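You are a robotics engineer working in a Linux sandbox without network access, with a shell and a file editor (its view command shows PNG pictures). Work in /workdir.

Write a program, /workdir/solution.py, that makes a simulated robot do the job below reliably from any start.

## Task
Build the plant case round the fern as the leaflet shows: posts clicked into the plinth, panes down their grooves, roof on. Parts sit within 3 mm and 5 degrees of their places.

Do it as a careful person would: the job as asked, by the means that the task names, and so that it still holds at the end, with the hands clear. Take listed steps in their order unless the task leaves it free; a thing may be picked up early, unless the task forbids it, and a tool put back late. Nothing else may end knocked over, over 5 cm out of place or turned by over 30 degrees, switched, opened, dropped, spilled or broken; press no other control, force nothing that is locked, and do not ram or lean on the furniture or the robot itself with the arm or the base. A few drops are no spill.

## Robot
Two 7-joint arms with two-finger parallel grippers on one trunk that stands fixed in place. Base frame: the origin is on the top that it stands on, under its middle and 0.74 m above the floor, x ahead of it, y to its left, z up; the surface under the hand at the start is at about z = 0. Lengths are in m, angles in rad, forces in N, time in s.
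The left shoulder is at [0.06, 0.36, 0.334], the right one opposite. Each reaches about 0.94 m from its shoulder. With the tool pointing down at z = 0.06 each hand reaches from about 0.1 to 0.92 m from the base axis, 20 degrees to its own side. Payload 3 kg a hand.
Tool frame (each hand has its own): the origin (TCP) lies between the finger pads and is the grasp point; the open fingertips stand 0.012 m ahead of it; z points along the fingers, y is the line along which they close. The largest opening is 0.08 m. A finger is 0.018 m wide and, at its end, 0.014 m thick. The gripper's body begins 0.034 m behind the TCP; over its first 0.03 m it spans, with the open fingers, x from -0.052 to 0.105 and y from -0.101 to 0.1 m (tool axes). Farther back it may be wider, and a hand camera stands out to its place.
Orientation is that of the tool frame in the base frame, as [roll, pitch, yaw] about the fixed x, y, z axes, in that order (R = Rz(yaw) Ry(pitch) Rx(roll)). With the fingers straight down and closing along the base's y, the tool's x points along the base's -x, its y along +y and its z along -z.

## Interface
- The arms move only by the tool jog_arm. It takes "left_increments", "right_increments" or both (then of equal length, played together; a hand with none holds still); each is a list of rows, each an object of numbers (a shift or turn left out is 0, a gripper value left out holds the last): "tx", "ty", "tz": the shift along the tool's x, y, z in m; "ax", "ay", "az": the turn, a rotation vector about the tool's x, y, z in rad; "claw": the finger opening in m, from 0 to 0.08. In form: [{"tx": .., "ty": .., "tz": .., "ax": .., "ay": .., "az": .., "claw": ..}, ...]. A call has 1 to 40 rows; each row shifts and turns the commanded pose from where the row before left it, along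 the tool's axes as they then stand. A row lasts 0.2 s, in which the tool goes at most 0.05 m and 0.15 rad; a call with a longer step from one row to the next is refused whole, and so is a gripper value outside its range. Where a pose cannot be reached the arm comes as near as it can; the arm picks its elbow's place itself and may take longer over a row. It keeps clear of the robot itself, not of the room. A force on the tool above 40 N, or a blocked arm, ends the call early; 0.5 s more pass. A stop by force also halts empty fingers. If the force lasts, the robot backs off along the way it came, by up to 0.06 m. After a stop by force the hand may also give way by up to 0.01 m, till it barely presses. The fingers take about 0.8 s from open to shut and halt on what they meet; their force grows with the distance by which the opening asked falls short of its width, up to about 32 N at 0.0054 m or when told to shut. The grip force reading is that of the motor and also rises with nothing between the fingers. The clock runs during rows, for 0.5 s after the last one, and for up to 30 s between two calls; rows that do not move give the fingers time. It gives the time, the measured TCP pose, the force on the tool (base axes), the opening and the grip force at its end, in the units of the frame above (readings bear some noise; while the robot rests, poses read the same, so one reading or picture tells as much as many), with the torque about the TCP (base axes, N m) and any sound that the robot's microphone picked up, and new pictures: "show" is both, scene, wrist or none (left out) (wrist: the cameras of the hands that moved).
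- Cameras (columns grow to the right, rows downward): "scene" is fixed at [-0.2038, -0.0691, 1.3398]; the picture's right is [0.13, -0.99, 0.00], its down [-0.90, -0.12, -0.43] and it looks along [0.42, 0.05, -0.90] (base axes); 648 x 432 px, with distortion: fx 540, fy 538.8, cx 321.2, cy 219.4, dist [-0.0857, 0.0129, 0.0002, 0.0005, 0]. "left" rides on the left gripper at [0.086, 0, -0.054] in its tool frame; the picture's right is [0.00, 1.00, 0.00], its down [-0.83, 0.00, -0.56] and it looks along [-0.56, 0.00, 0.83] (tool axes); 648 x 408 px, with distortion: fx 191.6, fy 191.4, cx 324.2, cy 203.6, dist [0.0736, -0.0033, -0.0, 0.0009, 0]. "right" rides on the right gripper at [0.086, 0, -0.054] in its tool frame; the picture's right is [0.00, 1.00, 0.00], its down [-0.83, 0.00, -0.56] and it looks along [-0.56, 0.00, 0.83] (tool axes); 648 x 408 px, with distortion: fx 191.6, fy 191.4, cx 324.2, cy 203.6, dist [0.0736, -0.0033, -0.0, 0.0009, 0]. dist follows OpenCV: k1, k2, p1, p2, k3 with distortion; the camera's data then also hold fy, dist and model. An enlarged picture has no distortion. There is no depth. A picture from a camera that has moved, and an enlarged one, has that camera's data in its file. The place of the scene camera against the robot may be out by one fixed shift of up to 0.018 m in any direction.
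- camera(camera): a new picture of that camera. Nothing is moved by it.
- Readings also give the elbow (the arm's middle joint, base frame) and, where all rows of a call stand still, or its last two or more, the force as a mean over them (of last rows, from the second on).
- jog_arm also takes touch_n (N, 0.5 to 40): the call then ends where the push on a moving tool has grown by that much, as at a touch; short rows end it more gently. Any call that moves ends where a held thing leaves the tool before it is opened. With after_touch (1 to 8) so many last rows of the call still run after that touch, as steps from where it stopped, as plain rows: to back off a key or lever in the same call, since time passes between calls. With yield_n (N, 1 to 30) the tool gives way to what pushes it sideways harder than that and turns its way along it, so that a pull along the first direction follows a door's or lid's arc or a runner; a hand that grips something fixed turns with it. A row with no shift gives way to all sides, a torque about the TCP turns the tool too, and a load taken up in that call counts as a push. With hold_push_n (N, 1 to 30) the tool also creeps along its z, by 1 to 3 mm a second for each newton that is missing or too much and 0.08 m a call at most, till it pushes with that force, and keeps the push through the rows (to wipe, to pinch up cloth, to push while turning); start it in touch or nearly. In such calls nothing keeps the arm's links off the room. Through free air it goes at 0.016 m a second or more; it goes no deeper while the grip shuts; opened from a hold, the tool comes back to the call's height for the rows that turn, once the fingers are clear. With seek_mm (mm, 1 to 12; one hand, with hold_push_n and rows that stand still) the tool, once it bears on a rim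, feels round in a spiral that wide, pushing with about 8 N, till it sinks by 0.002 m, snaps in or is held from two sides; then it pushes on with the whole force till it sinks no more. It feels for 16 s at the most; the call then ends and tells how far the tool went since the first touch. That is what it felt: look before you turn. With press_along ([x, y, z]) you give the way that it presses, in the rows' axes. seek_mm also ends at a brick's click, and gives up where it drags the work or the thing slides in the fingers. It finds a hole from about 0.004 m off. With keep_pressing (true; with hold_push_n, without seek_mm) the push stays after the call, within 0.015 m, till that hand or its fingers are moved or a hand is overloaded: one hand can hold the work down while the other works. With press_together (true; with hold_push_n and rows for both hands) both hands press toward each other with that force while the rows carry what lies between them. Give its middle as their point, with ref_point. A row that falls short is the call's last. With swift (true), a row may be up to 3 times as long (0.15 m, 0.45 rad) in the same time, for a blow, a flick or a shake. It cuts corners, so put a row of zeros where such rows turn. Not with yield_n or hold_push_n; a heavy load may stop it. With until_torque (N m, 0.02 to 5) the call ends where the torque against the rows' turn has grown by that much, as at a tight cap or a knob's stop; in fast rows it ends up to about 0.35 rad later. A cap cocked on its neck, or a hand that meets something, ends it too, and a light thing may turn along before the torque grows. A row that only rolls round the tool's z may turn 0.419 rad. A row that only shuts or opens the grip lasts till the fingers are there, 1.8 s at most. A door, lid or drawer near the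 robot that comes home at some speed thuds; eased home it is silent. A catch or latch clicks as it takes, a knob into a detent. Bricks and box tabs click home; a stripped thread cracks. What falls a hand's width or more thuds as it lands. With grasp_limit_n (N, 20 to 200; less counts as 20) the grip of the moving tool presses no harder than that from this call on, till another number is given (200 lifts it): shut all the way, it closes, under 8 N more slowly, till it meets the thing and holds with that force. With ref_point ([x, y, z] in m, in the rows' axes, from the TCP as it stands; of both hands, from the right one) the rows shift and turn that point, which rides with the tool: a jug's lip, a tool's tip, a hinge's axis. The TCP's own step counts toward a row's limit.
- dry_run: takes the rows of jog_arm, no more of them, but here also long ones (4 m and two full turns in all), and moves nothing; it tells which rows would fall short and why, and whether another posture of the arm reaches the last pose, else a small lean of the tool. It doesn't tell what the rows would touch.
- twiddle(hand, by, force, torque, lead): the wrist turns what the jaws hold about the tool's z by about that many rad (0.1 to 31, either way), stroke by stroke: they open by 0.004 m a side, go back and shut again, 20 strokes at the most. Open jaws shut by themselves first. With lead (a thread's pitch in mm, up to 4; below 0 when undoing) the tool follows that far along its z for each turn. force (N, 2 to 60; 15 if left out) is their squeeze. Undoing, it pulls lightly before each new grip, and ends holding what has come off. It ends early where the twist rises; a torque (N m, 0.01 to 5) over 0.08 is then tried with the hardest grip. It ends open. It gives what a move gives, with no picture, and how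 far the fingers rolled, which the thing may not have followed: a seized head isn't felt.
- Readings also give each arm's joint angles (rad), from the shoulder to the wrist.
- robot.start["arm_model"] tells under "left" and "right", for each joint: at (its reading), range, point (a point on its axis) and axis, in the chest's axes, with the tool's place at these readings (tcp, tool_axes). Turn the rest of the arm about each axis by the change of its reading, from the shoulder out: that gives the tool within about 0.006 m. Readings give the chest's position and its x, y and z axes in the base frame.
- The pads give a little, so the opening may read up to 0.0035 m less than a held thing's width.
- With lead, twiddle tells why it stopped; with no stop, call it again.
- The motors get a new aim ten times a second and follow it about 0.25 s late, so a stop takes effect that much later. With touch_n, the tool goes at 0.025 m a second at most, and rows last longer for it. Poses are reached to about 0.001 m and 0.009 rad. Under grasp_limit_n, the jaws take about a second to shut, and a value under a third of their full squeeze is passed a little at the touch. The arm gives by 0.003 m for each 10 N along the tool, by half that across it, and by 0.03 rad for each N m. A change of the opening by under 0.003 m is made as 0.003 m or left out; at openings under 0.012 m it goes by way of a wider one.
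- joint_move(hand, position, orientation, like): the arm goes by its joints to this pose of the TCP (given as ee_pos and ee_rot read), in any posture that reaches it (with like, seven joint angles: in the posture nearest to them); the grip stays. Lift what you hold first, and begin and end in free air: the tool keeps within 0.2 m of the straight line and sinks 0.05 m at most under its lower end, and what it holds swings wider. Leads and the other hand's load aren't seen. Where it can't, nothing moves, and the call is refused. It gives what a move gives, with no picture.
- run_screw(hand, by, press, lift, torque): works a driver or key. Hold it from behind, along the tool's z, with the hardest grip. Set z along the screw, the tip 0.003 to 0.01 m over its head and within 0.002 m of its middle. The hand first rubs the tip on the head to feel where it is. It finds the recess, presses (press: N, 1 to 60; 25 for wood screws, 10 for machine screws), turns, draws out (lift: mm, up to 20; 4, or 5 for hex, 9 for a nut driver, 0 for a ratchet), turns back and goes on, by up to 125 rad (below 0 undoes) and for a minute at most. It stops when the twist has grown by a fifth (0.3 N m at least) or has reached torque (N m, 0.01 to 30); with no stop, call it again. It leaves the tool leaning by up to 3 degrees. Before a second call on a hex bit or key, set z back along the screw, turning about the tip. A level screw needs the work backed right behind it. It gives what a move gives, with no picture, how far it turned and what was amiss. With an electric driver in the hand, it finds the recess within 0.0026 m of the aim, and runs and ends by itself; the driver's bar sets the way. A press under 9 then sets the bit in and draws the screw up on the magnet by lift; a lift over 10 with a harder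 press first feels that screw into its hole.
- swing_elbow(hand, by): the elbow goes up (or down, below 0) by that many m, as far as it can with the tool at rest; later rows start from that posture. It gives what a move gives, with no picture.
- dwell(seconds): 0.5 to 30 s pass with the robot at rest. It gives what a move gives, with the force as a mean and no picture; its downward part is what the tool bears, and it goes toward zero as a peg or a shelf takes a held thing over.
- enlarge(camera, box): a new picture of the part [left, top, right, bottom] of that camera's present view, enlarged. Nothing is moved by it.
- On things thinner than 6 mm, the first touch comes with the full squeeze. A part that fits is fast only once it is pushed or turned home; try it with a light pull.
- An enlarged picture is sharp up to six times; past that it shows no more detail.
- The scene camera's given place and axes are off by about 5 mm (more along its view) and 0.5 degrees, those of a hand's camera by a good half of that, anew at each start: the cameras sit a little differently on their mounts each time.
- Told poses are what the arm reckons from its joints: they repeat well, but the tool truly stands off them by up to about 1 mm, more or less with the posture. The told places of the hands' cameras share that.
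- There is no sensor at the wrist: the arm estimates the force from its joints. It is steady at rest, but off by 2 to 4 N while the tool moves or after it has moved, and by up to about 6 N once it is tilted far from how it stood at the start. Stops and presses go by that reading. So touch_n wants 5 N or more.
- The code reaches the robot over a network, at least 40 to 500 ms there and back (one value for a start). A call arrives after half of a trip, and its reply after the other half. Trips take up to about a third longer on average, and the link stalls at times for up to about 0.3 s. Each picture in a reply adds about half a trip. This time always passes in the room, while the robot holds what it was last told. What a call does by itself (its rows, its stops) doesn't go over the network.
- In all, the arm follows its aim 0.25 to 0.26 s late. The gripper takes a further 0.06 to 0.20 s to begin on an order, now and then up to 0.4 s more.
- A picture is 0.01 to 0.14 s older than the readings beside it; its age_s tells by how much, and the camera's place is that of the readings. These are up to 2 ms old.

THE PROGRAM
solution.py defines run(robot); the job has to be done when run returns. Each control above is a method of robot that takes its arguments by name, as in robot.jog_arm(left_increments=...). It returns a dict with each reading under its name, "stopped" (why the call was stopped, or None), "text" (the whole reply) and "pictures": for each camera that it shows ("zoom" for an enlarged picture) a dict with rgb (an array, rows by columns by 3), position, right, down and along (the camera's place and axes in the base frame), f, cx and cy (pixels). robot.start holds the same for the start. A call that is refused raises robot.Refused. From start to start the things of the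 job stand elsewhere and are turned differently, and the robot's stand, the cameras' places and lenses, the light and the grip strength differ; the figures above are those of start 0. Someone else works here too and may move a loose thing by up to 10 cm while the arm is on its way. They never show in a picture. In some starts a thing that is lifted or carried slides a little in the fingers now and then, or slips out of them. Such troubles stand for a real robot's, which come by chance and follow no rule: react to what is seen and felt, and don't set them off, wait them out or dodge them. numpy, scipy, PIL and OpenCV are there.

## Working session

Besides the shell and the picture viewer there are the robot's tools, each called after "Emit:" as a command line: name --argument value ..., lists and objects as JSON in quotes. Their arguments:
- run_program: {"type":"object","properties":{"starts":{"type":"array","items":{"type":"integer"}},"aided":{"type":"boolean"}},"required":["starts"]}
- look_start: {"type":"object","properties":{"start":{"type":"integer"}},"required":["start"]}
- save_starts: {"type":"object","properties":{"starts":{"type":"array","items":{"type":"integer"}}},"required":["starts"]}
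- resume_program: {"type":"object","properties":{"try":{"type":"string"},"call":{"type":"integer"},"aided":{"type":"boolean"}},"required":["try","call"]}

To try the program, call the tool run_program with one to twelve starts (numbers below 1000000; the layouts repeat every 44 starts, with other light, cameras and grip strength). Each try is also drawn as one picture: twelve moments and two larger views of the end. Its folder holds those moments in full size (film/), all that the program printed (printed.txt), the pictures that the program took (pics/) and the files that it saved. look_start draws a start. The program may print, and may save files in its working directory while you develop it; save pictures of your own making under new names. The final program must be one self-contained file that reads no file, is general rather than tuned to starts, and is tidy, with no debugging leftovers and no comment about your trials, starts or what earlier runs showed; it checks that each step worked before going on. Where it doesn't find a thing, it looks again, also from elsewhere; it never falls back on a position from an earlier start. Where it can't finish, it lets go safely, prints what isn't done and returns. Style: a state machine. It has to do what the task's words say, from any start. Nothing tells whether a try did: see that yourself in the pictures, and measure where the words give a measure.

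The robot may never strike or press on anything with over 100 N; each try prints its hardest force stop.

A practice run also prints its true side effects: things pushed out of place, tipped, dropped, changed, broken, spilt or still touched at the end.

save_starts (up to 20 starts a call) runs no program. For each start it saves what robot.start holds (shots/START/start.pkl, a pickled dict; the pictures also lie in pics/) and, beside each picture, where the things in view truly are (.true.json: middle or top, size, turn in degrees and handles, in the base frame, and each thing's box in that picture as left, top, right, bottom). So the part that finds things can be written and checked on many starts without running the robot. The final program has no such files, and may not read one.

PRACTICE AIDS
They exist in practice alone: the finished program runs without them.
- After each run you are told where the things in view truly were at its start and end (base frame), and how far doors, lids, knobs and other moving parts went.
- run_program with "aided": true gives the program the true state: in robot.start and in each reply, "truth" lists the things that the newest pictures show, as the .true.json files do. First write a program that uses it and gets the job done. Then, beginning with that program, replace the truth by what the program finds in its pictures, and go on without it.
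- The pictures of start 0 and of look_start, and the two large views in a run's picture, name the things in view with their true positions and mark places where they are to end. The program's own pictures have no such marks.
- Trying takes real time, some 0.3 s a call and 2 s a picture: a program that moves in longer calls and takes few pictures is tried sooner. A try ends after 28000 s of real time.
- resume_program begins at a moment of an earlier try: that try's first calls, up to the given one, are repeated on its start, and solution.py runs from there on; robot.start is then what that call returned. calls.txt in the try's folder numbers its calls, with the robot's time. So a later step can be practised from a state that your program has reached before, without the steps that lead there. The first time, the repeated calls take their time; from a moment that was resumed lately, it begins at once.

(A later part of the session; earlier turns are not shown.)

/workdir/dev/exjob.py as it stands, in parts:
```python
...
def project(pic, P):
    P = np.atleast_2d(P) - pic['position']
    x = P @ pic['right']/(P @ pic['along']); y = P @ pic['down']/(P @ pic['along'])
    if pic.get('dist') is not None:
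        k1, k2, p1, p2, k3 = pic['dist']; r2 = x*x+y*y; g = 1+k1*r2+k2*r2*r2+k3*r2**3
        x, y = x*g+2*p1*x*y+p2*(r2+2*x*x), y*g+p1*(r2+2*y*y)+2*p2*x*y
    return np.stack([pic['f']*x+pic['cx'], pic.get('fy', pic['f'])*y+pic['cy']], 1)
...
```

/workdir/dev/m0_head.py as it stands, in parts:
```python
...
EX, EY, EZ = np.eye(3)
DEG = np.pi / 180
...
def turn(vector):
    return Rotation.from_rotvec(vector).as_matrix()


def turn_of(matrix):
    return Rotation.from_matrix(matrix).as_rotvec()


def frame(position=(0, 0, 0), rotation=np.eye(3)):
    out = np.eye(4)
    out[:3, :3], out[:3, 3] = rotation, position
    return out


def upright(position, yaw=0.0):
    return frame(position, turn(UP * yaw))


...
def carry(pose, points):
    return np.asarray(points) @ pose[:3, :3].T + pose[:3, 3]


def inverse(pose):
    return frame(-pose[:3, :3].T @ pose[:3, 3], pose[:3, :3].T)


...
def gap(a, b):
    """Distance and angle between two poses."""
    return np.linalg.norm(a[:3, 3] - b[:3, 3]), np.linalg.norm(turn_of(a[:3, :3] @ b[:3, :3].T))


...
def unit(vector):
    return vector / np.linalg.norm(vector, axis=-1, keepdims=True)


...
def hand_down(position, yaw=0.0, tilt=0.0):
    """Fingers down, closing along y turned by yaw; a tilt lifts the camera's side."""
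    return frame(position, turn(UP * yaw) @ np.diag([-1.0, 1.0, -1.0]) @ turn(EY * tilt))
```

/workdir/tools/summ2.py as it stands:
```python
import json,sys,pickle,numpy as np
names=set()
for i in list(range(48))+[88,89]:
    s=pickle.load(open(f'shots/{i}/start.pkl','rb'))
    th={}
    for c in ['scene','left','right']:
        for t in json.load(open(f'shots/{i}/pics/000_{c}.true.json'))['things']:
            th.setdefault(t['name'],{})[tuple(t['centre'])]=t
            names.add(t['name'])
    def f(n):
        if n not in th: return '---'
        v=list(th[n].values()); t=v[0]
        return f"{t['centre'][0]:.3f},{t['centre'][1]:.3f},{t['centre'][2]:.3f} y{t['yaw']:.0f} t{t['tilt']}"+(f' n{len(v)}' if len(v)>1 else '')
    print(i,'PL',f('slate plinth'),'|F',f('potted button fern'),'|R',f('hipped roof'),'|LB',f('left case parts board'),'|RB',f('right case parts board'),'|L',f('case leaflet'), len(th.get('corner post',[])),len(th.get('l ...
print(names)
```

View /workdir/view/m1.png

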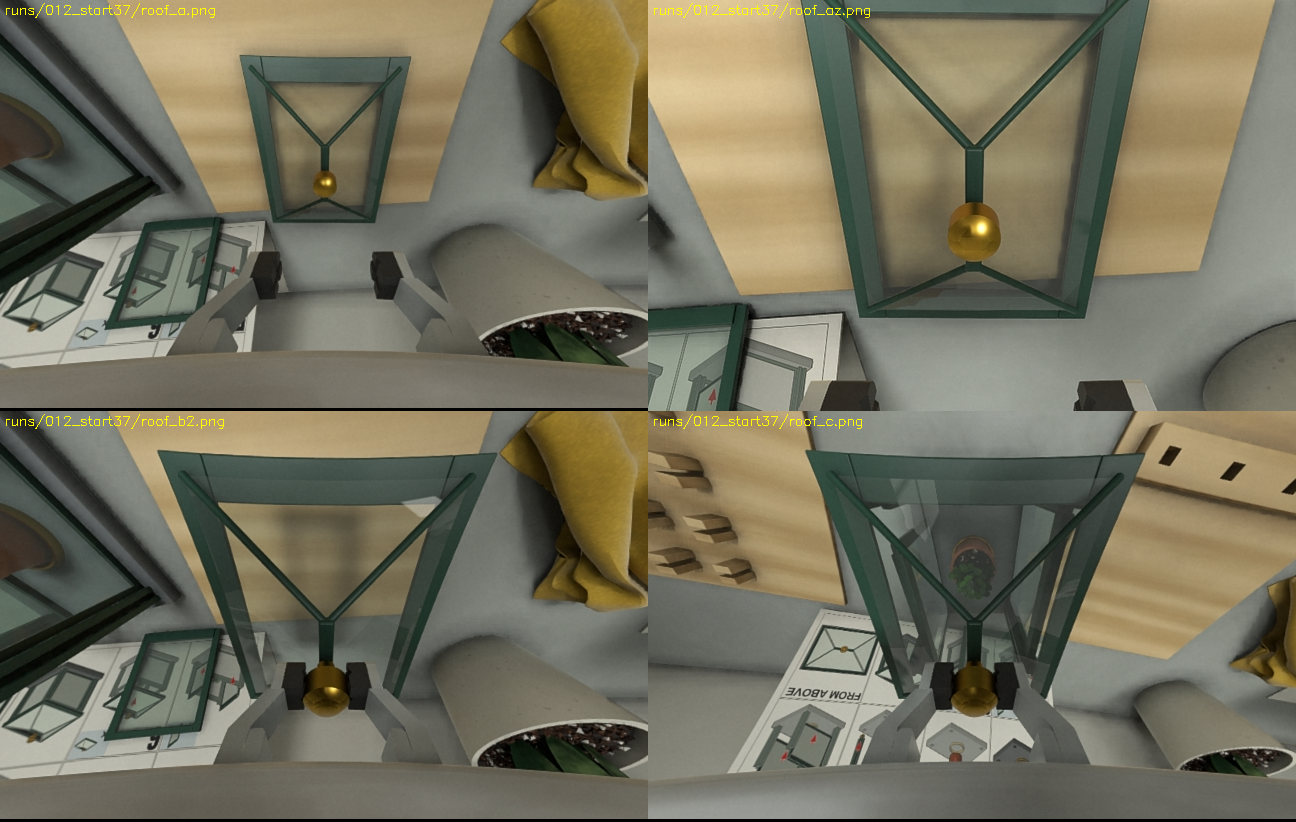

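```bash
cd /workdir
cat > dev/m2_vision.py <<'EOF'

# ---------------------------------------------------------------- shapes

class Shape:
    """What a thing looks like: straight edges, round sides, and the convex solids that hide what is behind them."""

    def __init__(self):
        self.edges, self.rounds, self.solids = np.zeros((0, 2, 3)), [], []

    def line(self, points):
        points = np.array(points, float)
        self.edges = np.vstack([self.edges, np.stack([points[:-1], points[1:]], 1)])

    def square(self, x, y, half_x, half_y, z):
        self.line([(x + a * half_x, y + b * half_y, z) for a, b in CORNERS + CORNERS[:1]])

    def circle(self, radius, z):
        angle = np.linspace(0, 2 * np.pi, 37)
        self.line(np.c_[radius * np.cos(angle), radius * np.sin(angle), np.full(37, z)])

    def box(self, x, y, half_x, half_y, bottom, top, edges=True):
        self.solids.append((np.vstack([np.eye(3), -np.eye(3)]),
                            np.array([x + half_x, y + half_y, top, half_x - x, half_y - y, -bottom])))
        if edges:
            self.square(x, y, half_x, half_y, bottom)
            self.square(x, y, half_x, half_y, top)
            for a, b in CORNERS:
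                self.line([(x + a * half_x, y + b * half_y, z) for z in (bottom, top)])

    def drum(self, bottom, low_radius, top, high_radius, edges=True):
        angle = np.arange(16) * np.pi / 8
        slope = (high_radius - low_radius) / (top - bottom)
        self.solids.append((np.vstack([np.c_[np.cos(angle), np.sin(angle), np.full(16, -slope)], EZ, -EZ]),
                            np.r_[np.full(16, 0.98 * low_radius - slope * bottom), top, -bottom]))
        if edges:
            self.circle(low_radius, bottom)
            self.circle(high_radius, top)
            self.rod(EZ * bottom, EZ * top, low_radius, high_radius)

    def rod(self, a, b, radius_a, radius_b):
        self.rounds.append((np.array(a), np.array(b), radius_a, radius_b))

    def outline(self, eye):
        """All edges, with the outlines that the round sides have from there."""
        edges = [self.edges]
        for a, b, radius_a, radius_b in self.rounds:
            axis = unit(b - a)
            height = (eye - a) @ axis
            out = eye - a - height * axis
            cosine = (radius_a + (radius_b - radius_a) * height / np.linalg.norm(b - a)) / np.linalg.norm(out)
            for side in (-1, 1) if abs(cosine) < 0.95 else ():
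                radial = cosine * unit(out) + side * np.sqrt(1 - cosine ** 2) * np.cross(axis, unit(out))
                edges.append([[a + radius_a * radial, b + radius_b * radial]])
        return np.vstack(edges)

    def hides(self, eye, points):
        hidden = np.zeros(len(points), bool)
        for normals, offsets in self.solids:
            room, rate = offsets - 0.0003 - points @ normals.T, (eye - points) @ normals.T + 1e-12
            cut = room / rate
            hidden |= np.where(rate < 0, cut, 0).max(1) < np.where(rate > 0, cut, 1).min(1)
        return hidden


CORNERS = [(1, 1), (-1, 1), (-1, -1), (1, -1)]
PLINTH_HALF, PLINTH_TOP, RING_TOP = (0.097, 0.077), 0.022, 0.030
SOCKET = np.array([0.08, 0.06])
POST_HEIGHT, PEG_HEIGHT, PANE_HEIGHT = 0.150, 0.015, 0.131
ROOF_HALF = (0.094, 0.074)


def plinth_shape():
    shape = Shape()
    shape.box(0, 0, *PLINTH_HALF, 0, PLINTH_TOP)
    for corner in CORNERS:
        shape.square(*SOCKET * corner, 0.0063, 0.0063, PLINTH_TOP)
    for radius in (0.0255, 0.029):
        shape.circle(radius, RING_TOP)
    return shape


def fern_shape():
    shape = Shape()
    shape.drum(0, 0.0235, 0.036, 0.026)
    shape.drum(0.036, 0.0275, 0.049, 0.0275)
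    shape.drum(0.06, 0.018, 0.098, 0.02, edges=False)
    return shape


def post_shape():
    shape = Shape()
    shape.box(0, 0, 0.0055, 0.0055, 0, PEG_HEIGHT)
    shape.box(0, 0, 0.0045, 0.0045, PEG_HEIGHT, POST_HEIGHT)
    for a, b in CORNERS:
        shape.box(0.006 * a, 0.006 * b, 0.003, 0.003, PEG_HEIGHT, POST_HEIGHT)
    return shape


def pane_shape(half):
    shape = Shape()
    shape.box(0, 0, half - 0.006, 0.004, PANE_HEIGHT - 0.012, PANE_HEIGHT)
    for side in (-1, 1):
        shape.box(side * (half - 0.005), 0, 0.005, 0.002, 0, PANE_HEIGHT)
    return shape


def roof_shape():
    shape = Shape()
    shape.box(0, 0, *ROOF_HALF, 0, 0.011)
    shape.square(0, 0, 0.072, 0.052, 0.011)
    for a, b in CORNERS:
        shape.rod((0.086 * a, 0.066 * b, 0.012), (0.03 * a, 0, 0.048), 0.002, 0.002)
    return shape


def gripper_shape(opening):
    shape = Shape()
    shape.box(0, 0, 0.023, 0.11, -0.15, -0.031, edges=False)
    for side in (-1, 1):
        shape.box(0, side * (opening / 2 + 0.007), 0.0115, 0.0085, -0.04, 0.0135, edges=False)
        shape.box(0, side * (opening / 2 + 0.014), 0.013, 0.012, -0.04, -0.006, edges=False)
        shape.box(0, side * (opening / 2 + 0.017), 0.013, 0.015, -0.04, -0.018, edges=False)
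    return shape


class Body:
    """A shape at a pose: in the base frame, or in the tool's if it is held. Doubt: of the shift, then of the turn."""

    def __init__(self, shape, pose, doubt=None, held=False):
        self.shape, self.pose, self.doubt, self.held = shape, pose, doubt, held
        self.support = self.seen = 0.0


# ---------------------------------------------------------------- pictures

def nudge(change, pivot=np.zeros(3)):
    """The small motion (shift, turn) about a pivot, as a pose."""
    rotation = turn(change[3:])
    return frame(change[:3] + pivot - rotation @ pivot, rotation)


def motion_rates(levers):
    """How points at these levers move with a small shift and turn: (points, 3, 6)."""
    return np.concatenate([np.tile(np.eye(3), (len(levers), 1, 1)),
                           np.cross(np.eye(3), levers[:, None]).transpose(0, 2, 1)], 2)


def pick_pixels(image, pixels):
    pixels = np.asarray(pixels, np.float32)
    return cv2.remap(image, pixels[..., 0], pixels[..., 1], cv2.INTER_LINEAR)


class View:
    """A picture of a hand's camera, with the tool's pose and opening at that time."""

    def __init__(self, picture, tool, opening):
        self.rgb, self.tool, self.gripper = picture["rgb"].astype(np.float32), tool, gripper_shape(opening)
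        axes = np.array([picture["right"], picture["down"], picture["along"]]).T
        self.told = frame(picture["position"], turn(turn_of(axes)))
        self.focal = np.array([picture["f"], picture.get("fy") or picture["f"]])
        self.centre = np.array([picture["cx"], picture["cy"]])
        self.lens = np.zeros(5) if picture.get("dist") is None else np.array(picture["dist"])
        self.size = np.array(self.rgb.shape[1::-1])
        smooth = cv2.GaussianBlur(self.rgb, (0, 0), 0.9)
        slope = cv2.Scharr(smooth, -1, 1, 0) / 32 + 1j * cv2.Scharr(smooth, -1, 0, 1) / 32
        double = (slope ** 2).mean(2)
        self.grain = 0.8 + 2.5 * np.sqrt(np.median(np.abs(double)))
        self.contrast = np.dstack([double.real, double.imag]).astype(np.float32)
        self.edginess = self.contrast / (np.abs(double) + (1.5 * self.grain) ** 2)[..., None].astype(np.float32)

    def pixels(self, points):
        """Where points, given in the camera's frame, show in the picture."""
        x, y = np.moveaxis(points[..., :2] / np.maximum(points[..., 2:], 1e-3), -1, 0)
        k1, k2, p1, p2, k3 = self.lens
        square = np.minimum(x * x + y * y, 6)
        gain = 1 + square * (k1 + square * (k2 + square * k3))
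        return np.stack([x * gain + 2 * p1 * x * y + p2 * (square + 2 * x * x),
                         y * gain + 2 * p2 * x * y + p1 * (square + 2 * y * y)], -1) * self.focal + self.centre

    def covers(self, pixels, margin=4):
        return ((pixels > margin) & (pixels < self.size - 1 - margin)).all(-1)


# ---------------------------------------------------------------- fitting shapes to pictures

MOUNT_UNKNOWN = np.array([0.003] * 3 + [0.006] * 3)
MOUNT_KNOWN = np.array([0.0002] * 3 + [0.001] * 3)
STANCE_DOUBT = np.array([0.0005] * 3 + [0.001] * 3)


class Trace:
    """The visible edge points of one body in one view, and how they move with the unknowns of a fit."""

    def __init__(self, fit, view, body):
        self.view, self.body = view, body
        camera, pose = fit.camera(view), fit.placed(view, body)
        local = inverse(camera) @ pose
        edges = body.shape.outline(inverse(local)[:3, 3])
        ends = carry(local, edges)
        length = np.linalg.norm(np.diff(view.pixels(ends), axis=1)[:, 0], axis=1)
        counts = np.clip(length / 5, 1, 150).astype(int)
        edge = np.repeat(np.arange(len(edges)), counts)
        share = (np.arange(len(edge)) - np.repeat(np.cumsum(counts) - counts, counts) + 0.5) / counts[edge]
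        points = ends[edge, 0] + share[:, None] * (ends[edge, 1] - ends[edge, 0])
        keep = view.covers(view.pixels(points)) & (points[:, 2] > 0.02)
        for shape, place in [(view.gripper, view.tool)] + [(b.shape, fit.placed(view, b)) for b in fit.bodies + fit.others]:
            back = inverse(place) @ camera
            keep[keep] = ~shape.hides(back[:3, 3], carry(back, points[keep]))
        points, edge = points[keep], edge[keep]
        self.pixels = view.pixels(points)
        lens = np.stack([view.pixels(points + 1e-5 * axis) - self.pixels for axis in np.eye(3)], 2) / 1e-5
        along = (lens @ unit(ends[edge, 1] - ends[edge, 0])[..., None])[..., 0]
        self.normals = unit(along[:, ::-1] * [1, -1] + 1e-9)
        self.double = np.c_[self.normals[:, 0] ** 2 - self.normals[:, 1] ** 2, 2 * self.normals.prod(1)]
        self.scale = np.linalg.norm((self.normals[:, None] @ lens)[:, 0], axis=1)
        self.sigma = np.hypot(0.4, 0.00022 * self.scale)
        shown = np.bincount(edge, minlength=len(edges))[edge]
        self.weight = np.minimum(length / counts, 5)[edge] / 30 / np.sqrt(np.maximum(1, shown / 6))
        self.rates = np.zeros((len(points), 2, fit.state.size))
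        self.rates[..., :6] = -lens @ motion_rates(points)
        parent = view.tool if body.held else np.eye(4)
        moved = [(fit.slot[body], parent, fit.pivot(body))]
        for slot, axes, pivot in moved + ([] if body.held else [(fit.slot[view], parent, view.tool[:3, 3])]):
            to_camera = inverse(camera) @ axes
            levers = carry(inverse(to_camera), points) - pivot
            self.rates[..., 6 * slot:6 * slot + 6] = lens @ to_camera[:3, :3] @ motion_rates(levers)

    def scores(self, changes, blur):
        """How well the edges lie on the picture's after each of the changes."""
        some = slice(None, None, 1 + len(self.pixels) // 250)
        image = cv2.GaussianBlur(self.view.edginess, (0, 0), float(np.clip(blur * np.median(self.scale), 0.5, 12)))
        pixels = self.pixels[some] + np.moveaxis(self.rates[some] @ changes.T, 2, 0)
        return (pick_pixels(image, pixels) * self.double[some]).sum(2) @ self.weight[some] * some.step

    def match(self, change, reach):
        """For each point: the way along its normal to the nearest edge in the picture, and how sure that is."""
        steps = np.linspace(-1, 1, 25)[None] * (reach * self.sigma[:, None] + 0.8)
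        start = self.pixels + self.rates @ change
        spots = start[:, None] + steps[..., None] * self.normals[:, None]
        power = (pick_pixels(self.view.contrast, spots) * self.double[:, None]).sum(2)
        strength = np.sqrt(np.maximum(power, 0))
        before, middle, after = strength[:, :-2], strength[:, 1:-1], strength[:, 2:]
        sure = middle ** 2 / (middle ** 2 + (1.5 * self.view.grain) ** 2) * ((middle > before) & (middle >= after))
        best = np.argmax(sure * np.sqrt(middle) * np.exp(-2.5 * np.linspace(-1, 1, 25)[1:-1] ** 2), 1)
        rows = np.arange(len(best))
        a, b, c = before[rows, best], middle[rows, best], after[rows, best]
        fine = np.clip(0.5 * (a - c) / np.minimum(a - 2 * b + c, -1e-6), -0.5, 0.5) * (steps[:, 1] - steps[:, 0])
        return steps[rows, best + 1] + fine + ((start - self.pixels) * self.normals).sum(1), sure[rows, best]


class Fit:
    """Lays bodies onto the edges in views of one hand. The camera's mount and the arm's true stance give a little."""

    def __init__(self, views, bodies, mount, others=(), mount_doubt=MOUNT_KNOWN):
        self.views, self.bodies, self.others, self.first_mount = views, list(bodies), list(others), mount
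        self.slot, doubts = {}, [mount_doubt]
        for k, view in enumerate(views):
            if k == 0 or gap(view.tool, views[k - 1].tool)[0] > 0.03:
                doubts.append(STANCE_DOUBT)
            self.slot[view] = len(doubts) - 1
        for body in self.bodies:
            self.slot[body] = len(doubts)
            doubts.append(np.maximum(body.doubt, 1e-6))
        self.doubt = np.concatenate(doubts)
        self.state = np.zeros(len(self.doubt))
        self.random = np.random.default_rng(0)

    def part(self, key):
        return self.state.reshape(-1, 6)[self.slot[key]] if key in self.slot else np.zeros(6)

    @property
    def mount(self):
        return self.first_mount @ nudge(self.state[:6])

    def camera(self, view):
        return view.told @ self.mount

    def pivot(self, body):
        middle = np.zeros(3) if body.held else carry(body.pose, body.shape.edges.mean((0, 1)))
        return middle + self.part(body)[:3]

    def own(self, body):
        return nudge(self.part(body), self.pivot(body) - self.part(body)[:3]) @ body.pose

    def placed(self, view, body):
        """The body's pose in the base frame, as the arm reckons it in this view."""
        return (view.tool if body.held else nudge(self.part(view), view.tool[:3, 3])) @ self.own(body)

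    def traces(self):
        traces = [Trace(self, view, body) for view in self.views for body in self.bodies]
        return [trace for trace in traces if len(trace.pixels) > 3]

    def search(self, traces):
        """The change of the unknowns, within their doubts, that lays these traces best onto edges."""
        spread = np.median(np.concatenate([np.linalg.norm(t.rates * self.doubt, axis=(1, 2)) / t.scale for t in traces]))
        best = np.zeros((1, len(self.doubt)))
        for width, keep in ((1.2, 24), (0.3, 8), (0.1, 1)):
            draws = self.random.normal(size=(2400 // len(best), len(best), len(self.doubt))) * width
            draws[0] = 0
            draws = (best + draws).reshape(-1, len(self.doubt))
            score = sum(trace.scores(draws * self.doubt, spread * width / 7) for trace in traces)
            best = draws[np.argsort(-score * np.exp(-0.002 * (draws ** 2).sum(1)))[:keep]]
        return best[0] * self.doubt

    def solve(self, traces, matches, change):
        """Robust least squares for the change of the unknowns."""
        rates = np.vstack([(t.normals[:, None] @ t.rates)[:, 0] / t.sigma[:, None] for t in traces]) * self.doubt
        wanted = np.concatenate([way / t.sigma for t, (way, _) in zip(traces, matches)])
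        weight = np.concatenate([t.weight * sure for t, (_, sure) in zip(traces, matches)])
        miss = np.zeros(len(wanted)) if change is None else wanted
        for _ in range(6):
            weighted = rates.T * (weight / (1 + miss ** 2 / 2))
            normal = weighted @ rates + np.eye(len(self.doubt))
            step = np.linalg.solve(normal, weighted @ wanted - self.state / self.doubt)
            miss = wanted - rates @ step
        self.state += step * self.doubt

    def run(self):
        """Moves the bodies to where the last view shows them, and notes how much of their edges was found."""
        traces = self.traces()
        if traces:
            groups = {}
            for trace in traces:
                groups.setdefault((trace.body, self.slot[trace.view]), []).append(trace)
            changes = {key: self.search(group) for key, group in groups.items()}
            self.solve(traces, [t.match(changes[t.body, self.slot[t.view]], 4) for t in traces], None)
        still = np.zeros(len(self.state))
        for reach in (5, 3.5, 3):
            traces = self.traces()
            if traces:
                self.solve(traces, [trace.match(still, reach) for trace in traces], still)
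        traces = self.traces()
        poses = [self.own(body) if body.held else self.placed(self.views[-1], body) for body in self.bodies]
        for body, pose in zip(self.bodies, poses):
            found = body.seen = 0.0
            for trace in traces:
                if trace.body is body:
                    way, sure = trace.match(still, 3)
                    found += trace.weight @ (sure * np.exp(-(way / trace.sigma) ** 2 / 4))
                    body.seen += trace.weight.sum()
            body.pose, body.support = pose, found / max(body.seen, 1.0)
        self.last = traces
        return self
EOF
cat > dev/vt.py <<'EOF'
import pickle,time,sys,json
for m in ('m0_head','m1_motion','m2_vision'): exec(open('/workdir/dev/%s.py'%m).read())
np.set_printoptions(precision=2,suppress=True,linewidth=170)
def load(path,hand):
    d=pickle.load(open(path+'.pkl','rb')); r=d['rep']
    tool=frame(r[hand+'_ee_pos'],Rotation.from_euler('xyz',r[hand+'_ee_rot']).as_matrix())
    v=View(d['pic'],tool,r[hand+'_opening']); v.rep=r; return v
def overlay(fit,view,scale=1):
    im=cv2.resize(view.rgb[:,:,::-1].astype(np.uint8),None,fx=scale,fy=scale,interpolation=cv2.INTER_CUBIC)
    for t in fit.last:
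        if t.view is view:
            way,sure=t.match(np.zeros(len(fit.state)),3); g=sure*np.exp(-(way/t.sigma)**2/4)
            for p,s in zip(t.pixels,g):
                q=np.round((p+.5)*scale-.5).astype(int); im[q[1],q[0]]=im[q[1],q[0]+1]=(0,255,255) if s>.4 else (255,0,255)
    return im
def show(ims,cols=2,out='/workdir/view/m1.png'):
    h=max(i.shape[0] for i in ims); w=max(i.shape[1] for i in ims); rows=(len(ims)+cols-1)//cols
    M=np.zeros((rows*h,cols*w,3),np.uint8)
    for k,i in enumerate(ims): M[k//cols*h:k//cols*h+i.shape[0],k%cols*w:k%cols*w+i.shape[1]]=i
    cv2.imwrite(out,M)
def pp(p): return '%s rot %s'%(p[:3,3]*1000,Rotation.from_matrix(p[:3,:3]).as_euler('xyz',degrees=True))
STAND=lambda s,a: np.array([s,s,0,0,0,a])
EOF
cat > /tmp/t1.py <<'EOF'
exec(open('/workdir/dev/vt.py').read())
R='/workdir/runs/012_start37/'
ims=[]
PL=upright([0.397,0.018,0],12*DEG)
v=load(R+'roof_az','left'); b=Body(roof_shape(),upright([0.452,0.303,0.009],175*DEG),STAND(.003,.03)); t=time.time()
f=Fit([v],[b],np.eye(4),mount_doubt=MOUNT_UNKNOWN).run(); print(pp(b.pose),b.support,b.seen,pp(f.mount),time.time()-t); ims.append(overlay(f,v))
v=load(R+'pane1_az','right'); bs=[Body(pane_shape(h),upright([x,-0.325,0.009],-90*DEG),np.array([.002,.002,0,.001,.02,.02])) for h,x in ((.0745,.4885),(.0745,.4335),(.0545,.3785),(.0545,.3235))]; t=time.time()
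f=Fit([v],bs,np.eye(4),mount_doubt=MOUNT_UNKNOWN).run(); ims.append(overlay(f,v))
for b in bs: print(pp(b.pose),b.support,b.seen,pp(f.mount),time.time()-t)
v=load(R+'pane1_cz','right'); b=Body(post_shape(),PL@upright([.08,.06,.007]),STAND(.002,.02)); h=Body(pane_shape(.0745),inverse(hand_down([0,0,.123],180*DEG)),np.array([.002,.0003,.002,.003,.02,.003]),held=True); p=Body(plinth_shape(),PL,STAND(.002,.02))
f=Fit([v],[b,h,p],np.eye(4),mount_doubt=MOUNT_UNKNOWN).run(); ims.append(overlay(f,v))
for b in (b,h,p): print(pp(b.pose),b.support,b.seen,pp(f.mount))
R='/workdir/runs/005_start0/'
for n in ('pl','pl_r','pl_s'):
    d=pickle.load(open(R+n+'.pkl','rb')); print(n,d['pic']['position'],d['pic']['f'],d['rep']['left_ee_pos'],d['rep']['right_ee_pos'])
show(ims)
EOF
python3 /tmp/t1.py
```

```text
[452.62 303.08   8.86] rot [ -0.    -0.01 174.56] 0.46791373749077353 38.417176158464684 [-0.13  2.28 -4.38] rot [-0.4   0.   -0.02] 0.09660983085632324
[ 489.91 -325.54    8.84] rot [  1.47  -0.   -90.07] 0.673632351043551 16.193430258867167 [-5.05  3.75 -5.29] rot [-0.13 -0.17 -0.07] 0.3083658218383789
[ 430.76 -325.12    8.82] rot [ -0.52  -0.   -90.12] 0.7573759460215832 13.064529472252127 [-5.05  3.75 -5.29] rot [-0.13 -0.17 -0.07] 0.30872488021850586
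[ 379.8  -324.15    8.84] rot [  1.05  -0.   -90.06] 0.4666995940236141 24.623050923410425 [-5.05  3.75 -5.29] rot [-0.13 -0.17 -0.07] 0.3089780807495117
[ 325.58 -325.25    8.85] rot [  1.26   0.01 -90.22] 0.42179989433944665 14.717159422752403 [-5.05  3.75 -5.29] rot [-0.13 -0.17 -0.07] 0.30919361114501953
[463.01  88.46   6.81] rot [-0.02  0.   12.2 ] 0.49047225079850193 37.86001868736721 [-0.4   1.61 -6.56] rot [-0.06 -0.43 -0.19]
[  0.85  -0.27 122.85] rot [-179.95    0.1    -0.07] 0.45995595158669866 7.852456829188512 [-0.4   1.61 -6.56] rot [-0.06 -0.43 -0.19]
[396.67  14.11  -0.16] rot [-0.02  0.   11.75] 0.4849868974814411 7.59271944407016 [-0.4   1.61 -6.56] rot [-0.06 -0.43 -0.19]Traceback (most recent call last):
  File "/tmp/t1.py", line 15, in <module>
    d=pickle.load(open(R+n+'.pkl','rb')); print(n,d['pic']['position'],d['pic']['f'],d['rep']['left_ee_pos'],d['rep']['right_ee_pos'])
                                                                                     ~~~~~~~~^^^^^^^^^^^^^^^
KeyError: 'left_ee_pos'
```

```bash
cd /workdir; sed -i '/^R=.\/workdir\/runs\/005/,/right_ee_pos/d' /tmp/t1.py; python3 /tmp/t1.py >/dev/null
```

```text
(no output)
```

View /workdir/view/m1.png

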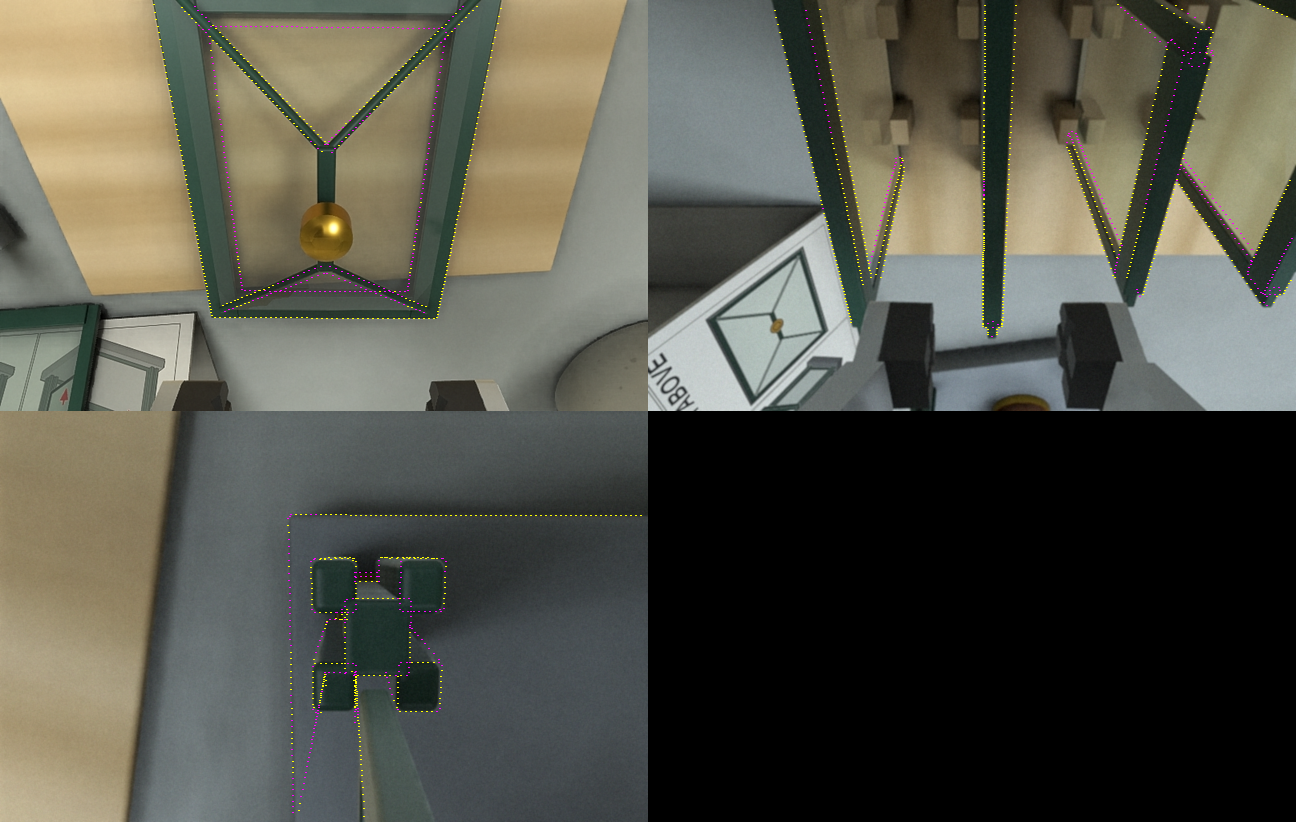

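```bash
cd /workdir; ls runs/012_start37/pics | head -8; cat runs/012_start37/pics/$(ls runs/012_start37/pics | grep zoom.json | head -1); echo; head -5 runs/012_start37/calls.txt | cut -c1-200; python3 - <<'EOF'
import pickle,numpy as np
P=[pickle.load(open(f'shots/{i}/start.pkl','rb')) for i in range(44)]
for k in ('left_ee_pos','right_ee_pos','left_ee_rot','chest position'):
    a=np.array([p[k] for p in P]); print(k,a.min(0),a.max(0))
print(P[0]['arm_model']['left']['range'])
print({k:(v if k!='rgb' else v.shape) for k,v in P[0]['pictures']['left'].items()})
for k in ('f','fy','cx','cy'):
    a=np.array([p['pictures'][c][k] for p in P for c in ('left','right')]); print(k,a.min(),a.max())
a=np.array([p['pictures'][c]['dist'] for p in P for c in ('left','right')]); print(a.min(0),a.max(0))
print(set(p['pictures'][c]['rgb'].shape for p in P for c in ('left','right')))
EOF
python3 tools/summ2.py | cut -c1-220 | head -50
```

```text
187_left.json
187_left.png
194_right.json
194_right.png
195_zoom.json
195_zoom.png
198_right.json
198_right.png
{"position": [0.4318, -0.4124, 0.2552], "right": [-1.0, 0.0034, -0.0022], "down": [0.0016, 0.8284, 0.5601], "along": [0.0038, 0.5601, -0.8284], "f": 450.8, "cx": 329.1, "cy": 182.9, "age_s": 0.024}
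1 2.7 s joint_move
2 4.3 s joint_move
3 5.5 s joint_move
4 5.5 s camera
5 7.6 s jog_arm
left_ee_pos [0.4284 0.1248 0.2532] [0.6667 0.472  0.3607]
right_ee_pos [ 0.4544 -0.404   0.241 ] [0.6947 0.0096 0.3591]
left_ee_rot [-3.142  0.    -3.142] [3.142e+00 2.000e-03 3.142e+00]
chest position [-2.000e-04 -3.000e-04  3.337e-01] [2.000e-04 3.000e-04 3.343e-01]
[[-2.86234, 2.86234], [-1.72788, 1.72788], [-2.86234, 2.86234], [0.10472, 3.03687], [-2.86234, 2.86234], [-0.57596, 3.12414], [-3.64774, 2.07694]]
{'position': array([0.491 , 0.2612, 0.3889]), 'right': array([0.0011, 1.    , 0.002 ]), 'down': array([ 0.8279, -0.002 ,  0.5609]), 'along': array([ 0.5609,  0.0011, -0.8279]), 'f': 191.6, 'cx': 324.2, 'cy': 203.6, 'fy': 191.4, 'dist': array([ 0.0736, -0.0033, -0.    ,  0.0009,  0.    ]), 'model': 'radial', 'age_s': 0.018, 'rgb': (408, 648, 3)}
f 191.6 191.6
fy 191.4 191.4
cx 324.2 324.2
cy 203.6 203.6
[ 0.0736 -0.0033 -0.      0.0009  0.    ] [ 0.0736 -0.0033 -0.      0.0009  0.    ]
{(408, 648, 3)}
0 PL 0.354,-0.064,0.015 y-98 t0 |F 0.302,-0.240,0.060 y-35 t0 |R 0.471,0.279,0.047 y-99 t0 |LB 0.346,0.239,0.014 y-93 t0 |RB 0.370,-0.375,0.019 y-90 t0 |L 0.640,-0.070,0.133 y-90 t0 4 2 2
1 PL 0.385,-0.036,0.015 y32 t0 |F 0.140,-0.202,0.027 y-103 t90 |R 0.407,0.324,0.047 y-18 t0 |LB 0.354,0.281,0.014 y-95 t0 |RB 0.370,-0.325,0.019 y-90 t0 |L 0.640,-0.020,0.133 y-90 t0 4 2 2
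2 PL 0.355,-0.043,0.015 y179 t0 |F 0.234,-0.143,0.027 y14 t90 |R 0.358,0.301,0.047 y-89 t0 |LB 0.353,0.246,0.014 y-85 t0 |RB 0.370,-0.375,0.019 y-90 t0 |L 0.644,-0.074,0.133 y-89 t0 4 2 2
3 PL 0.302,-0.061,0.015 y-53 t0 |F 0.248,-0.253,0.060 y179 t0 |R 0.416,0.293,0.047 y-105 t0 |LB 0.350,0.248,0.014 y-88 t0 |RB 0.370,-0.375,0.019 y-90 t0 |L 0.640,-0.070,0.133 y-90 t0 4 2 2
4 PL 0.361,0.068,0.015 y-86 t0 |F 0.214,-0.196,0.060 y16 t0 |R 0.396,0.320,0.047 y-97 t0 |LB 0.363,0.402,0.014 y-89 t0 |RB 0.370,-0.225,0.019 y-90 t0 |L 0.640,0.080,0.133 y-90 t0 4 2 2
5 PL 0.323,-0.029,0.015 y-27 t0 |F --- |R 0.402,0.321,0.047 y-126 t0 |LB 0.353,0.283,0.014 y-90 t0 |RB 0.370,-0.325,0.019 y-90 t0 |L 0.646,0.001,0.133 y-90 t0 4 2 2
6 PL 0.394,-0.068,0.015 y173 t0 |F 0.158,-0.230,0.027 y75 t92 |R 0.378,0.175,0.047 y169 t0 |LB 0.348,0.238,0.014 y-87 t0 |RB 0.370,-0.375,0.019 y-90 t0 |L 0.648,-0.089,0.133 y-90 t0 4 2 2
7 PL 0.389,-0.081,0.015 y163 t0 |F 0.152,-0.202,0.027 y-90 t90 |R 0.394,0.287,0.047 y1 t0 |LB 0.350,0.238,0.014 y-93 t0 |RB 0.370,-0.375,0.019 y-90 t0 |L 0.640,-0.070,0.133 y-90 t0 4 2 2
8 PL 0.381,-0.018,0.015 y-64 t0 |F 0.117,-0.230,0.051 y69 t0 |R 0.398,0.346,0.047 y174 t0 |LB 0.351,0.287,0.014 y-87 t0 |RB 0.370,-0.325,0.019 y-90 t0 |L 0.640,-0.020,0.133 y-90 t0 4 2 2
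9 PL 0.415,-0.031,0.015 y-99 t0 |F 0.247,-0.181,0.060 y180 t0 |R 0.391,0.251,0.047 y-102 t0 |LB 0.358,0.289,0.014 y-88 t0 |RB 0.370,-0.325,0.019 y-90 t0 |L 0.642,0.065,0.133 y-91 t0 4 2 2
10 PL 0.353,-0.077,0.015 y-122 t0 |F 0.228,-0.268,0.060 y27 t0 |R 0.434,0.287,0.047 y-11 t0 |LB --- |RB 0.370,-0.375,0.019 y-90 t0 |L 0.645,-0.073,0.133 y-89 t0 4 2 2
11 PL 0.405,-0.067,0.015 y102 t0 |F 0.266,-0.257,0.060 y-86 t0 |R 0.395,0.311,0.047 y-24 t0 |LB 0.343,0.244,0.014 y-91 t0 |RB 0.370,-0.375,0.019 y-90 t0 |L 0.640,-0.070,0.133 y-90 t0 4 2 2
12 PL 0.315,0.031,0.015 y-159 t0 |F --- |R 0.448,0.413,0.047 y-178 t0 |LB 0.354,0.334,0.014 y-89 t0 |RB 0.370,-0.275,0.019 y-90 t0 |L 0.648,0.014,0.133 y-90 t0 4 2 2
13 PL 0.371,-0.080,0.015 y-80 t0 |F 0.223,-0.239,0.060 y151 t0 |R 0.409,0.173,0.047 y80 t0 |LB 0.361,0.254,0.014 y-90 t0 |RB 0.370,-0.375,0.019 y-90 t0 |L 0.648,-0.069,0.133 y-90 t0 4 2 2
14 PL 0.339,0.020,0.015 y-114 t0 |F 0.136,-0.202,0.027 y-97 t90 |R 0.396,0.337,0.047 y109 t0 |LB 0.356,0.332,0.014 y-92 t0 |RB --- |L 0.644,0.058,0.133 y-90 t0 4 2 2
15 PL 0.320,-0.063,0.015 y2 t0 |F 0.237,-0.273,0.060 y-17 t0 |R 0.403,0.231,0.047 y-94 t0 |LB 0.343,0.234,0.014 y-94 t0 |RB 0.370,-0.375,0.019 y-90 t0 |L 0.640,-0.070,0.133 y-90 t0 4 2 2
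16 PL 0.313,-0.048,0.015 y-4 t0 |F 0.290,-0.155,0.037 y2 t73 |R 0.367,0.233,0.047 y-178 t0 |LB --- |RB 0.370,-0.375,0.019 y-90 t0 |L 0.640,-0.070,0.133 y-90 t0 4 2 2
17 PL 0.278,0.028,0.015 y-128 t0 |F 0.187,-0.200,0.060 y68 t0 |R 0.343,0.386,0.047 y-11 t0 |LB 0.316,0.341,0.014 y-91 t0 |RB 0.320,-0.275,0.019 y-90 t0 |L 0.595,0.023,0.133 y-91 t0 4 2 2
18 PL 0.317,-0.016,0.015 y-180 t0 |F 0.174,-0.261,0.051 y-163 t0 |R 0.378,0.257,0.047 y173 t0 |LB 0.347,0.275,0.014 y-92 t0 |RB 0.370,-0.325,0.019 y-90 t0 |L 0.640,-0.020,0.133 y-90 t0 4 2 2
19 PL 0.407,-0.105,0.015 y-160 t0 |F 0.251,-0.149,0.027 y-179 t90 |R 0.408,0.190,0.047 y105 t0 |LB 0.345,0.242,0.014 y-83 t0 |RB 0.370,-0.375,0.019 y-90 t0 |L 0.646,-0.063,0.133 y-90 t0 4 2 2
20 PL 0.298,-0.080,0.015 y31 t0 |F --- |R 0.473,0.273,0.047 y-169 t0 |LB 0.351,0.256,0.014 y-88 t0 |RB 0.370,-0.375,0.019 y-90 t0 |L 0.640,-0.070,0.133 y-90 t0 4 2 2
21 PL 0.382,0.017,0.015 y-36 t0 |F 0.121,-0.125,0.051 y-82 t0 |R 0.409,0.266,0.047 y81 t0 |LB 0.353,0.341,0.014 y-87 t0 |RB --- |L 0.647,0.031,0.133 y-89 t0 4 2 2
22 PL 0.413,0.018,0.015 y71 t0 |F 0.073,-0.192,0.051 y-162 t0 |R 0.440,0.383,0.047 y62 t0 |LB 0.365,0.328,0.014 y-91 t0 |RB 0.370,-0.275,0.019 y-90 t0 |L 0.640,0.030,0.133 y-90 t0 4 2 2
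23 PL 0.313,-0.075,0.015 y79 t0 |F 0.250,-0.239,0.060 y70 t0 |R 0.470,0.277,0.047 y79 t0 |LB 0.343,0.234,0.014 y-91 t0 |RB 0.370,-0.375,0.019 y-90 t0 |L 0.643,-0.059,0.133 y-89 t0 4 2 2
24 PL 0.367,-0.039,0.015 y-86 t0 |F 0.066,-0.172,0.051 y-71 t0 |R 0.424,0.323,0.047 y146 t0 |LB 0.320,0.285,0.014 y-90 t0 |RB 0.320,-0.325,0.019 y-90 t0 |L 0.590,-0.020,0.133 y-90 t0 4 2 2
25 PL 0.345,-0.087,0.015 y-159 t0 |F 0.163,-0.246,0.051 y-141 t0 |R 0.371,0.334,0.047 y-3 t0 |LB 0.344,0.241,0.014 y-92 t0 |RB 0.370,-0.375,0.019 y-90 t0 |L 0.647,-0.055,0.133 y-90 t0 4 2 2
26 PL 0.317,0.107,0.015 y20 t0 |F --- |R 0.506,0.388,0.047 y-4 t0 |LB 0.370,0.385,0.014 y-90 t0 |RB 0.370,-0.225,0.019 y-90 t0 |L 0.640,0.080,0.133 y-90 t0 4 2 2
27 PL 0.299,0.029,0.015 y-58 t0 |F 0.247,-0.223,0.060 y146 t0 |R 0.470,0.366,0.047 y-17 t0 |LB 0.350,0.335,0.014 y-95 t0 |RB 0.370,-0.275,0.019 y-90 t0 |L 0.640,0.030,0.133 y-90 t0 4 2 2
28 PL 0.381,0.049,0.015 y-168 t0 |F --- |R 0.428,0.259,0.047 y180 t0 |LB 0.370,0.335,0.014 y-90 t0 |RB 0.370,-0.275,0.019 y-90 t0 |L 0.645,0.020,0.133 y-90 t0 4 2 2
29 PL 0.418,0.094,0.015 y178 t0 |F 0.157,-0.082,0.051 y-164 t0 |R 0.395,0.413,0.047 y35 t0 |LB 0.355,0.389,0.014 y-92 t0 |RB 0.370,-0.225,0.019 y-90 t0 |L 0.640,0.080,0.133 y-90 t0 4 2 2
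30 PL 0.310,-0.066,0.015 y-161 t0 |F --- |R 0.437,0.290,0.047 y97 t0 |LB 0.320,0.235,0.014 y-90 t0 |RB --- |L 0.590,-0.070,0.133 y-90 t0 4 2 1
31 PL 0.380,0.026,0.015 y-147 t0 |F 0.240,-0.242,0.060 y-25 t0 |R 0.430,0.378,0.047 y97 t0 |LB 0.344,0.333,0.014 y-87 t0 |RB 0.370,-0.275,0.019 y-90 t0 |L 0.640,0.030,0.133 y-90 t0 4 2 2
32 PL 0.300,0.015,0.015 y-55 t0 |F 0.148,-0.224,0.051 y60 t0 |R 0.427,0.357,0.047 y-89 t0 |LB 0.347,0.336,0.014 y-88 t0 |RB 0.370,-0.275,0.019 y-90 t0 |L 0.643,0.055,0.133 y-91 t0 4 2 2
33 PL 0.323,-0.084,0.015 y65 t0 |F 0.128,-0.126,0.027 y-82 t90 |R 0.390,0.239,0.047 y47 t0 |LB 0.353,0.239,0.014 y-89 t0 |RB 0.370,-0.375,0.019 y-90 t0 |L 0.646,-0.082,0.133 y-91 t0 4 2 2
34 PL 0.398,0.037,0.015 y4 t0 |F --- |R 0.397,0.361,0.047 y143 t0 |LB 0.358,0.333,0.014 y-91 t0 |RB 0.370,-0.275,0.019 y-90 t0 |L 0.642,0.037,0.133 y-90 t0 4 2 2
35 PL 0.289,0.076,0.015 y153 t0 |F 0.268,-0.181,0.060 y-23 t0 |R 0.479,0.440,0.047 y-165 t0 |LB 0.343,0.386,0.014 y-90 t0 |RB 0.370,-0.225,0.019 y-90 t0 |L 0.640,0.080,0.133 y-90 t0 4 2 2
36 PL 0.376,0.065,0.015 y10 t0 |F 0.248,-0.166,0.060 y117 t0 |R 0.472,0.372,0.047 y-48 t0 |LB 0.370,0.335,0.014 y-90 t0 |RB 0.370,-0.275,0.019 y-90 t0 |L 0.640,0.030,0.133 y-90 t0 4 2 2
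37 PL 0.397,0.018,0.015 y12 t0 |F 0.243,-0.222,0.060 y120 t0 |R 0.452,0.303,0.047 y175 t0 |LB 0.366,0.295,0.014 y-91 t0 |RB 0.370,-0.325,0.019 y-90 t0 |L 0.641,-0.006,0.133 y-90 t0 4 2 2
38 PL 0.274,-0.072,0.015 y115 t0 |F 0.212,-0.306,0.060 y126 t0 |R 0.458,0.264,0.047 y-170 t0 |LB --- |RB 0.320,-0.375,0.019 y-90 t0 |L 0.593,-0.094,0.133 y-90 t0 4 2 2
39 PL 0.264,-0.016,0.015 y103 t0 |F 0.067,-0.170,0.051 y-45 t0 |R 0.326,0.255,0.047 y97 t0 |LB 0.311,0.285,0.014 y-87 t0 |RB 0.320,-0.325,0.019 y-90 t0 |L 0.590,-0.020,0.133 y-90 t0 4 2 2
40 PL 0.340,0.027,0.015 y170 t0 |F --- |R 0.382,0.348,0.047 y-15 t0 |LB 0.351,0.353,0.014 y-90 t0 |RB 0.370,-0.275,0.019 y-90 t0 |L 0.640,0.030,0.133 y-90 t0 4 2 2
41 PL 0.383,-0.048,0.015 y163 t0 |F 0.224,-0.339,0.060 y113 t0 |R 0.438,0.291,0.047 y-75 t0 |LB 0.355,0.247,0.014 y-92 t0 |RB 0.370,-0.375,0.019 y-90 t0 |L 0.640,-0.070,0.133 y-90 t0 4 2 2
42 PL 0.329,-0.017,0.015 y83 t0 |F 0.101,-0.216,0.051 y-135 t0 |R 0.392,0.339,0.047 y-148 t0 |LB 0.355,0.278,0.014 y-90 t0 |RB 0.370,-0.325,0.019 y-90 t0 |L 0.643,-0.021,0.133 y-89 t0 4 2 2
43 PL 0.316,-0.065,0.015 y161 t0 |F 0.120,-0.234,0.027 y95 t90 |R 0.391,0.330,0.047 y-5 t0 |LB 0.352,0.242,0.014 y-91 t0 |RB 0.370,-0.375,0.019 y-90 t0 |L 0.641,0.025,0.133 y-89 t0 4 2 2
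44 PL 0.354,-0.064,0.015 y-99 t0 |F 0.302,-0.240,0.060 y-35 t0 |R 0.471,0.279,0.047 y-99 t0 |LB --- |RB 0.370,-0.375,0.019 y-90 t0 |L 0.640,-0.070,0.133 y-90 t0 4 2 2
45 PL 0.385,-0.036,0.015 y32 t0 |F 0.140,-0.202,0.027 y-103 t90 |R 0.407,0.324,0.047 y-18 t0 |LB 0.354,0.281,0.014 y-95 t0 |RB 0.370,-0.325,0.019 y-90 t0 |L 0.640,-0.020,0.133 y-90 t0 4 2 2
46 PL 0.355,-0.043,0.015 y179 t0 |F 0.234,-0.143,0.027 y14 t90 |R 0.358,0.301,0.047 y-89 t0 |LB 0.353,0.246,0.014 y-85 t0 |RB 0.370,-0.375,0.019 y-90 t0 |L 0.644,-0.074,0.133 y-89 t0 4 2 2
47 PL 0.302,-0.061,0.015 y-53 t0 |F 0.248,-0.253,0.060 y179 t0 |R 0.416,0.293,0.047 y-105 t0 |LB 0.350,0.248,0.014 y-88 t0 |RB 0.370,-0.375,0.019 y-90 t0 |L 0.640,-0.070,0.133 y-90 t0 4 2 2
88 PL 0.354,-0.064,0.015 y-98 t0 |F 0.302,-0.240,0.060 y-35 t0 |R 0.471,0.279,0.047 y-99 t0 |LB 0.346,0.239,0.014 y-93 t0 |RB 0.370,-0.375,0.019 y-90 t0 |L 0.640,-0.070,0.133 y-90 t0 4 2 2
89 PL 0.385,-0.036,0.015 y32 t0 |F 0.140,-0.202,0.027 y-103 t90 |R 0.407,0.324,0.047 y-18 t0 |LB 0.354,0.281,0.014 y-95 t0 |RB 0.370,-0.325,0.019 y-90 t0 |L 0.640,-0.020,0.133 y-90 t0 4 2 2
```

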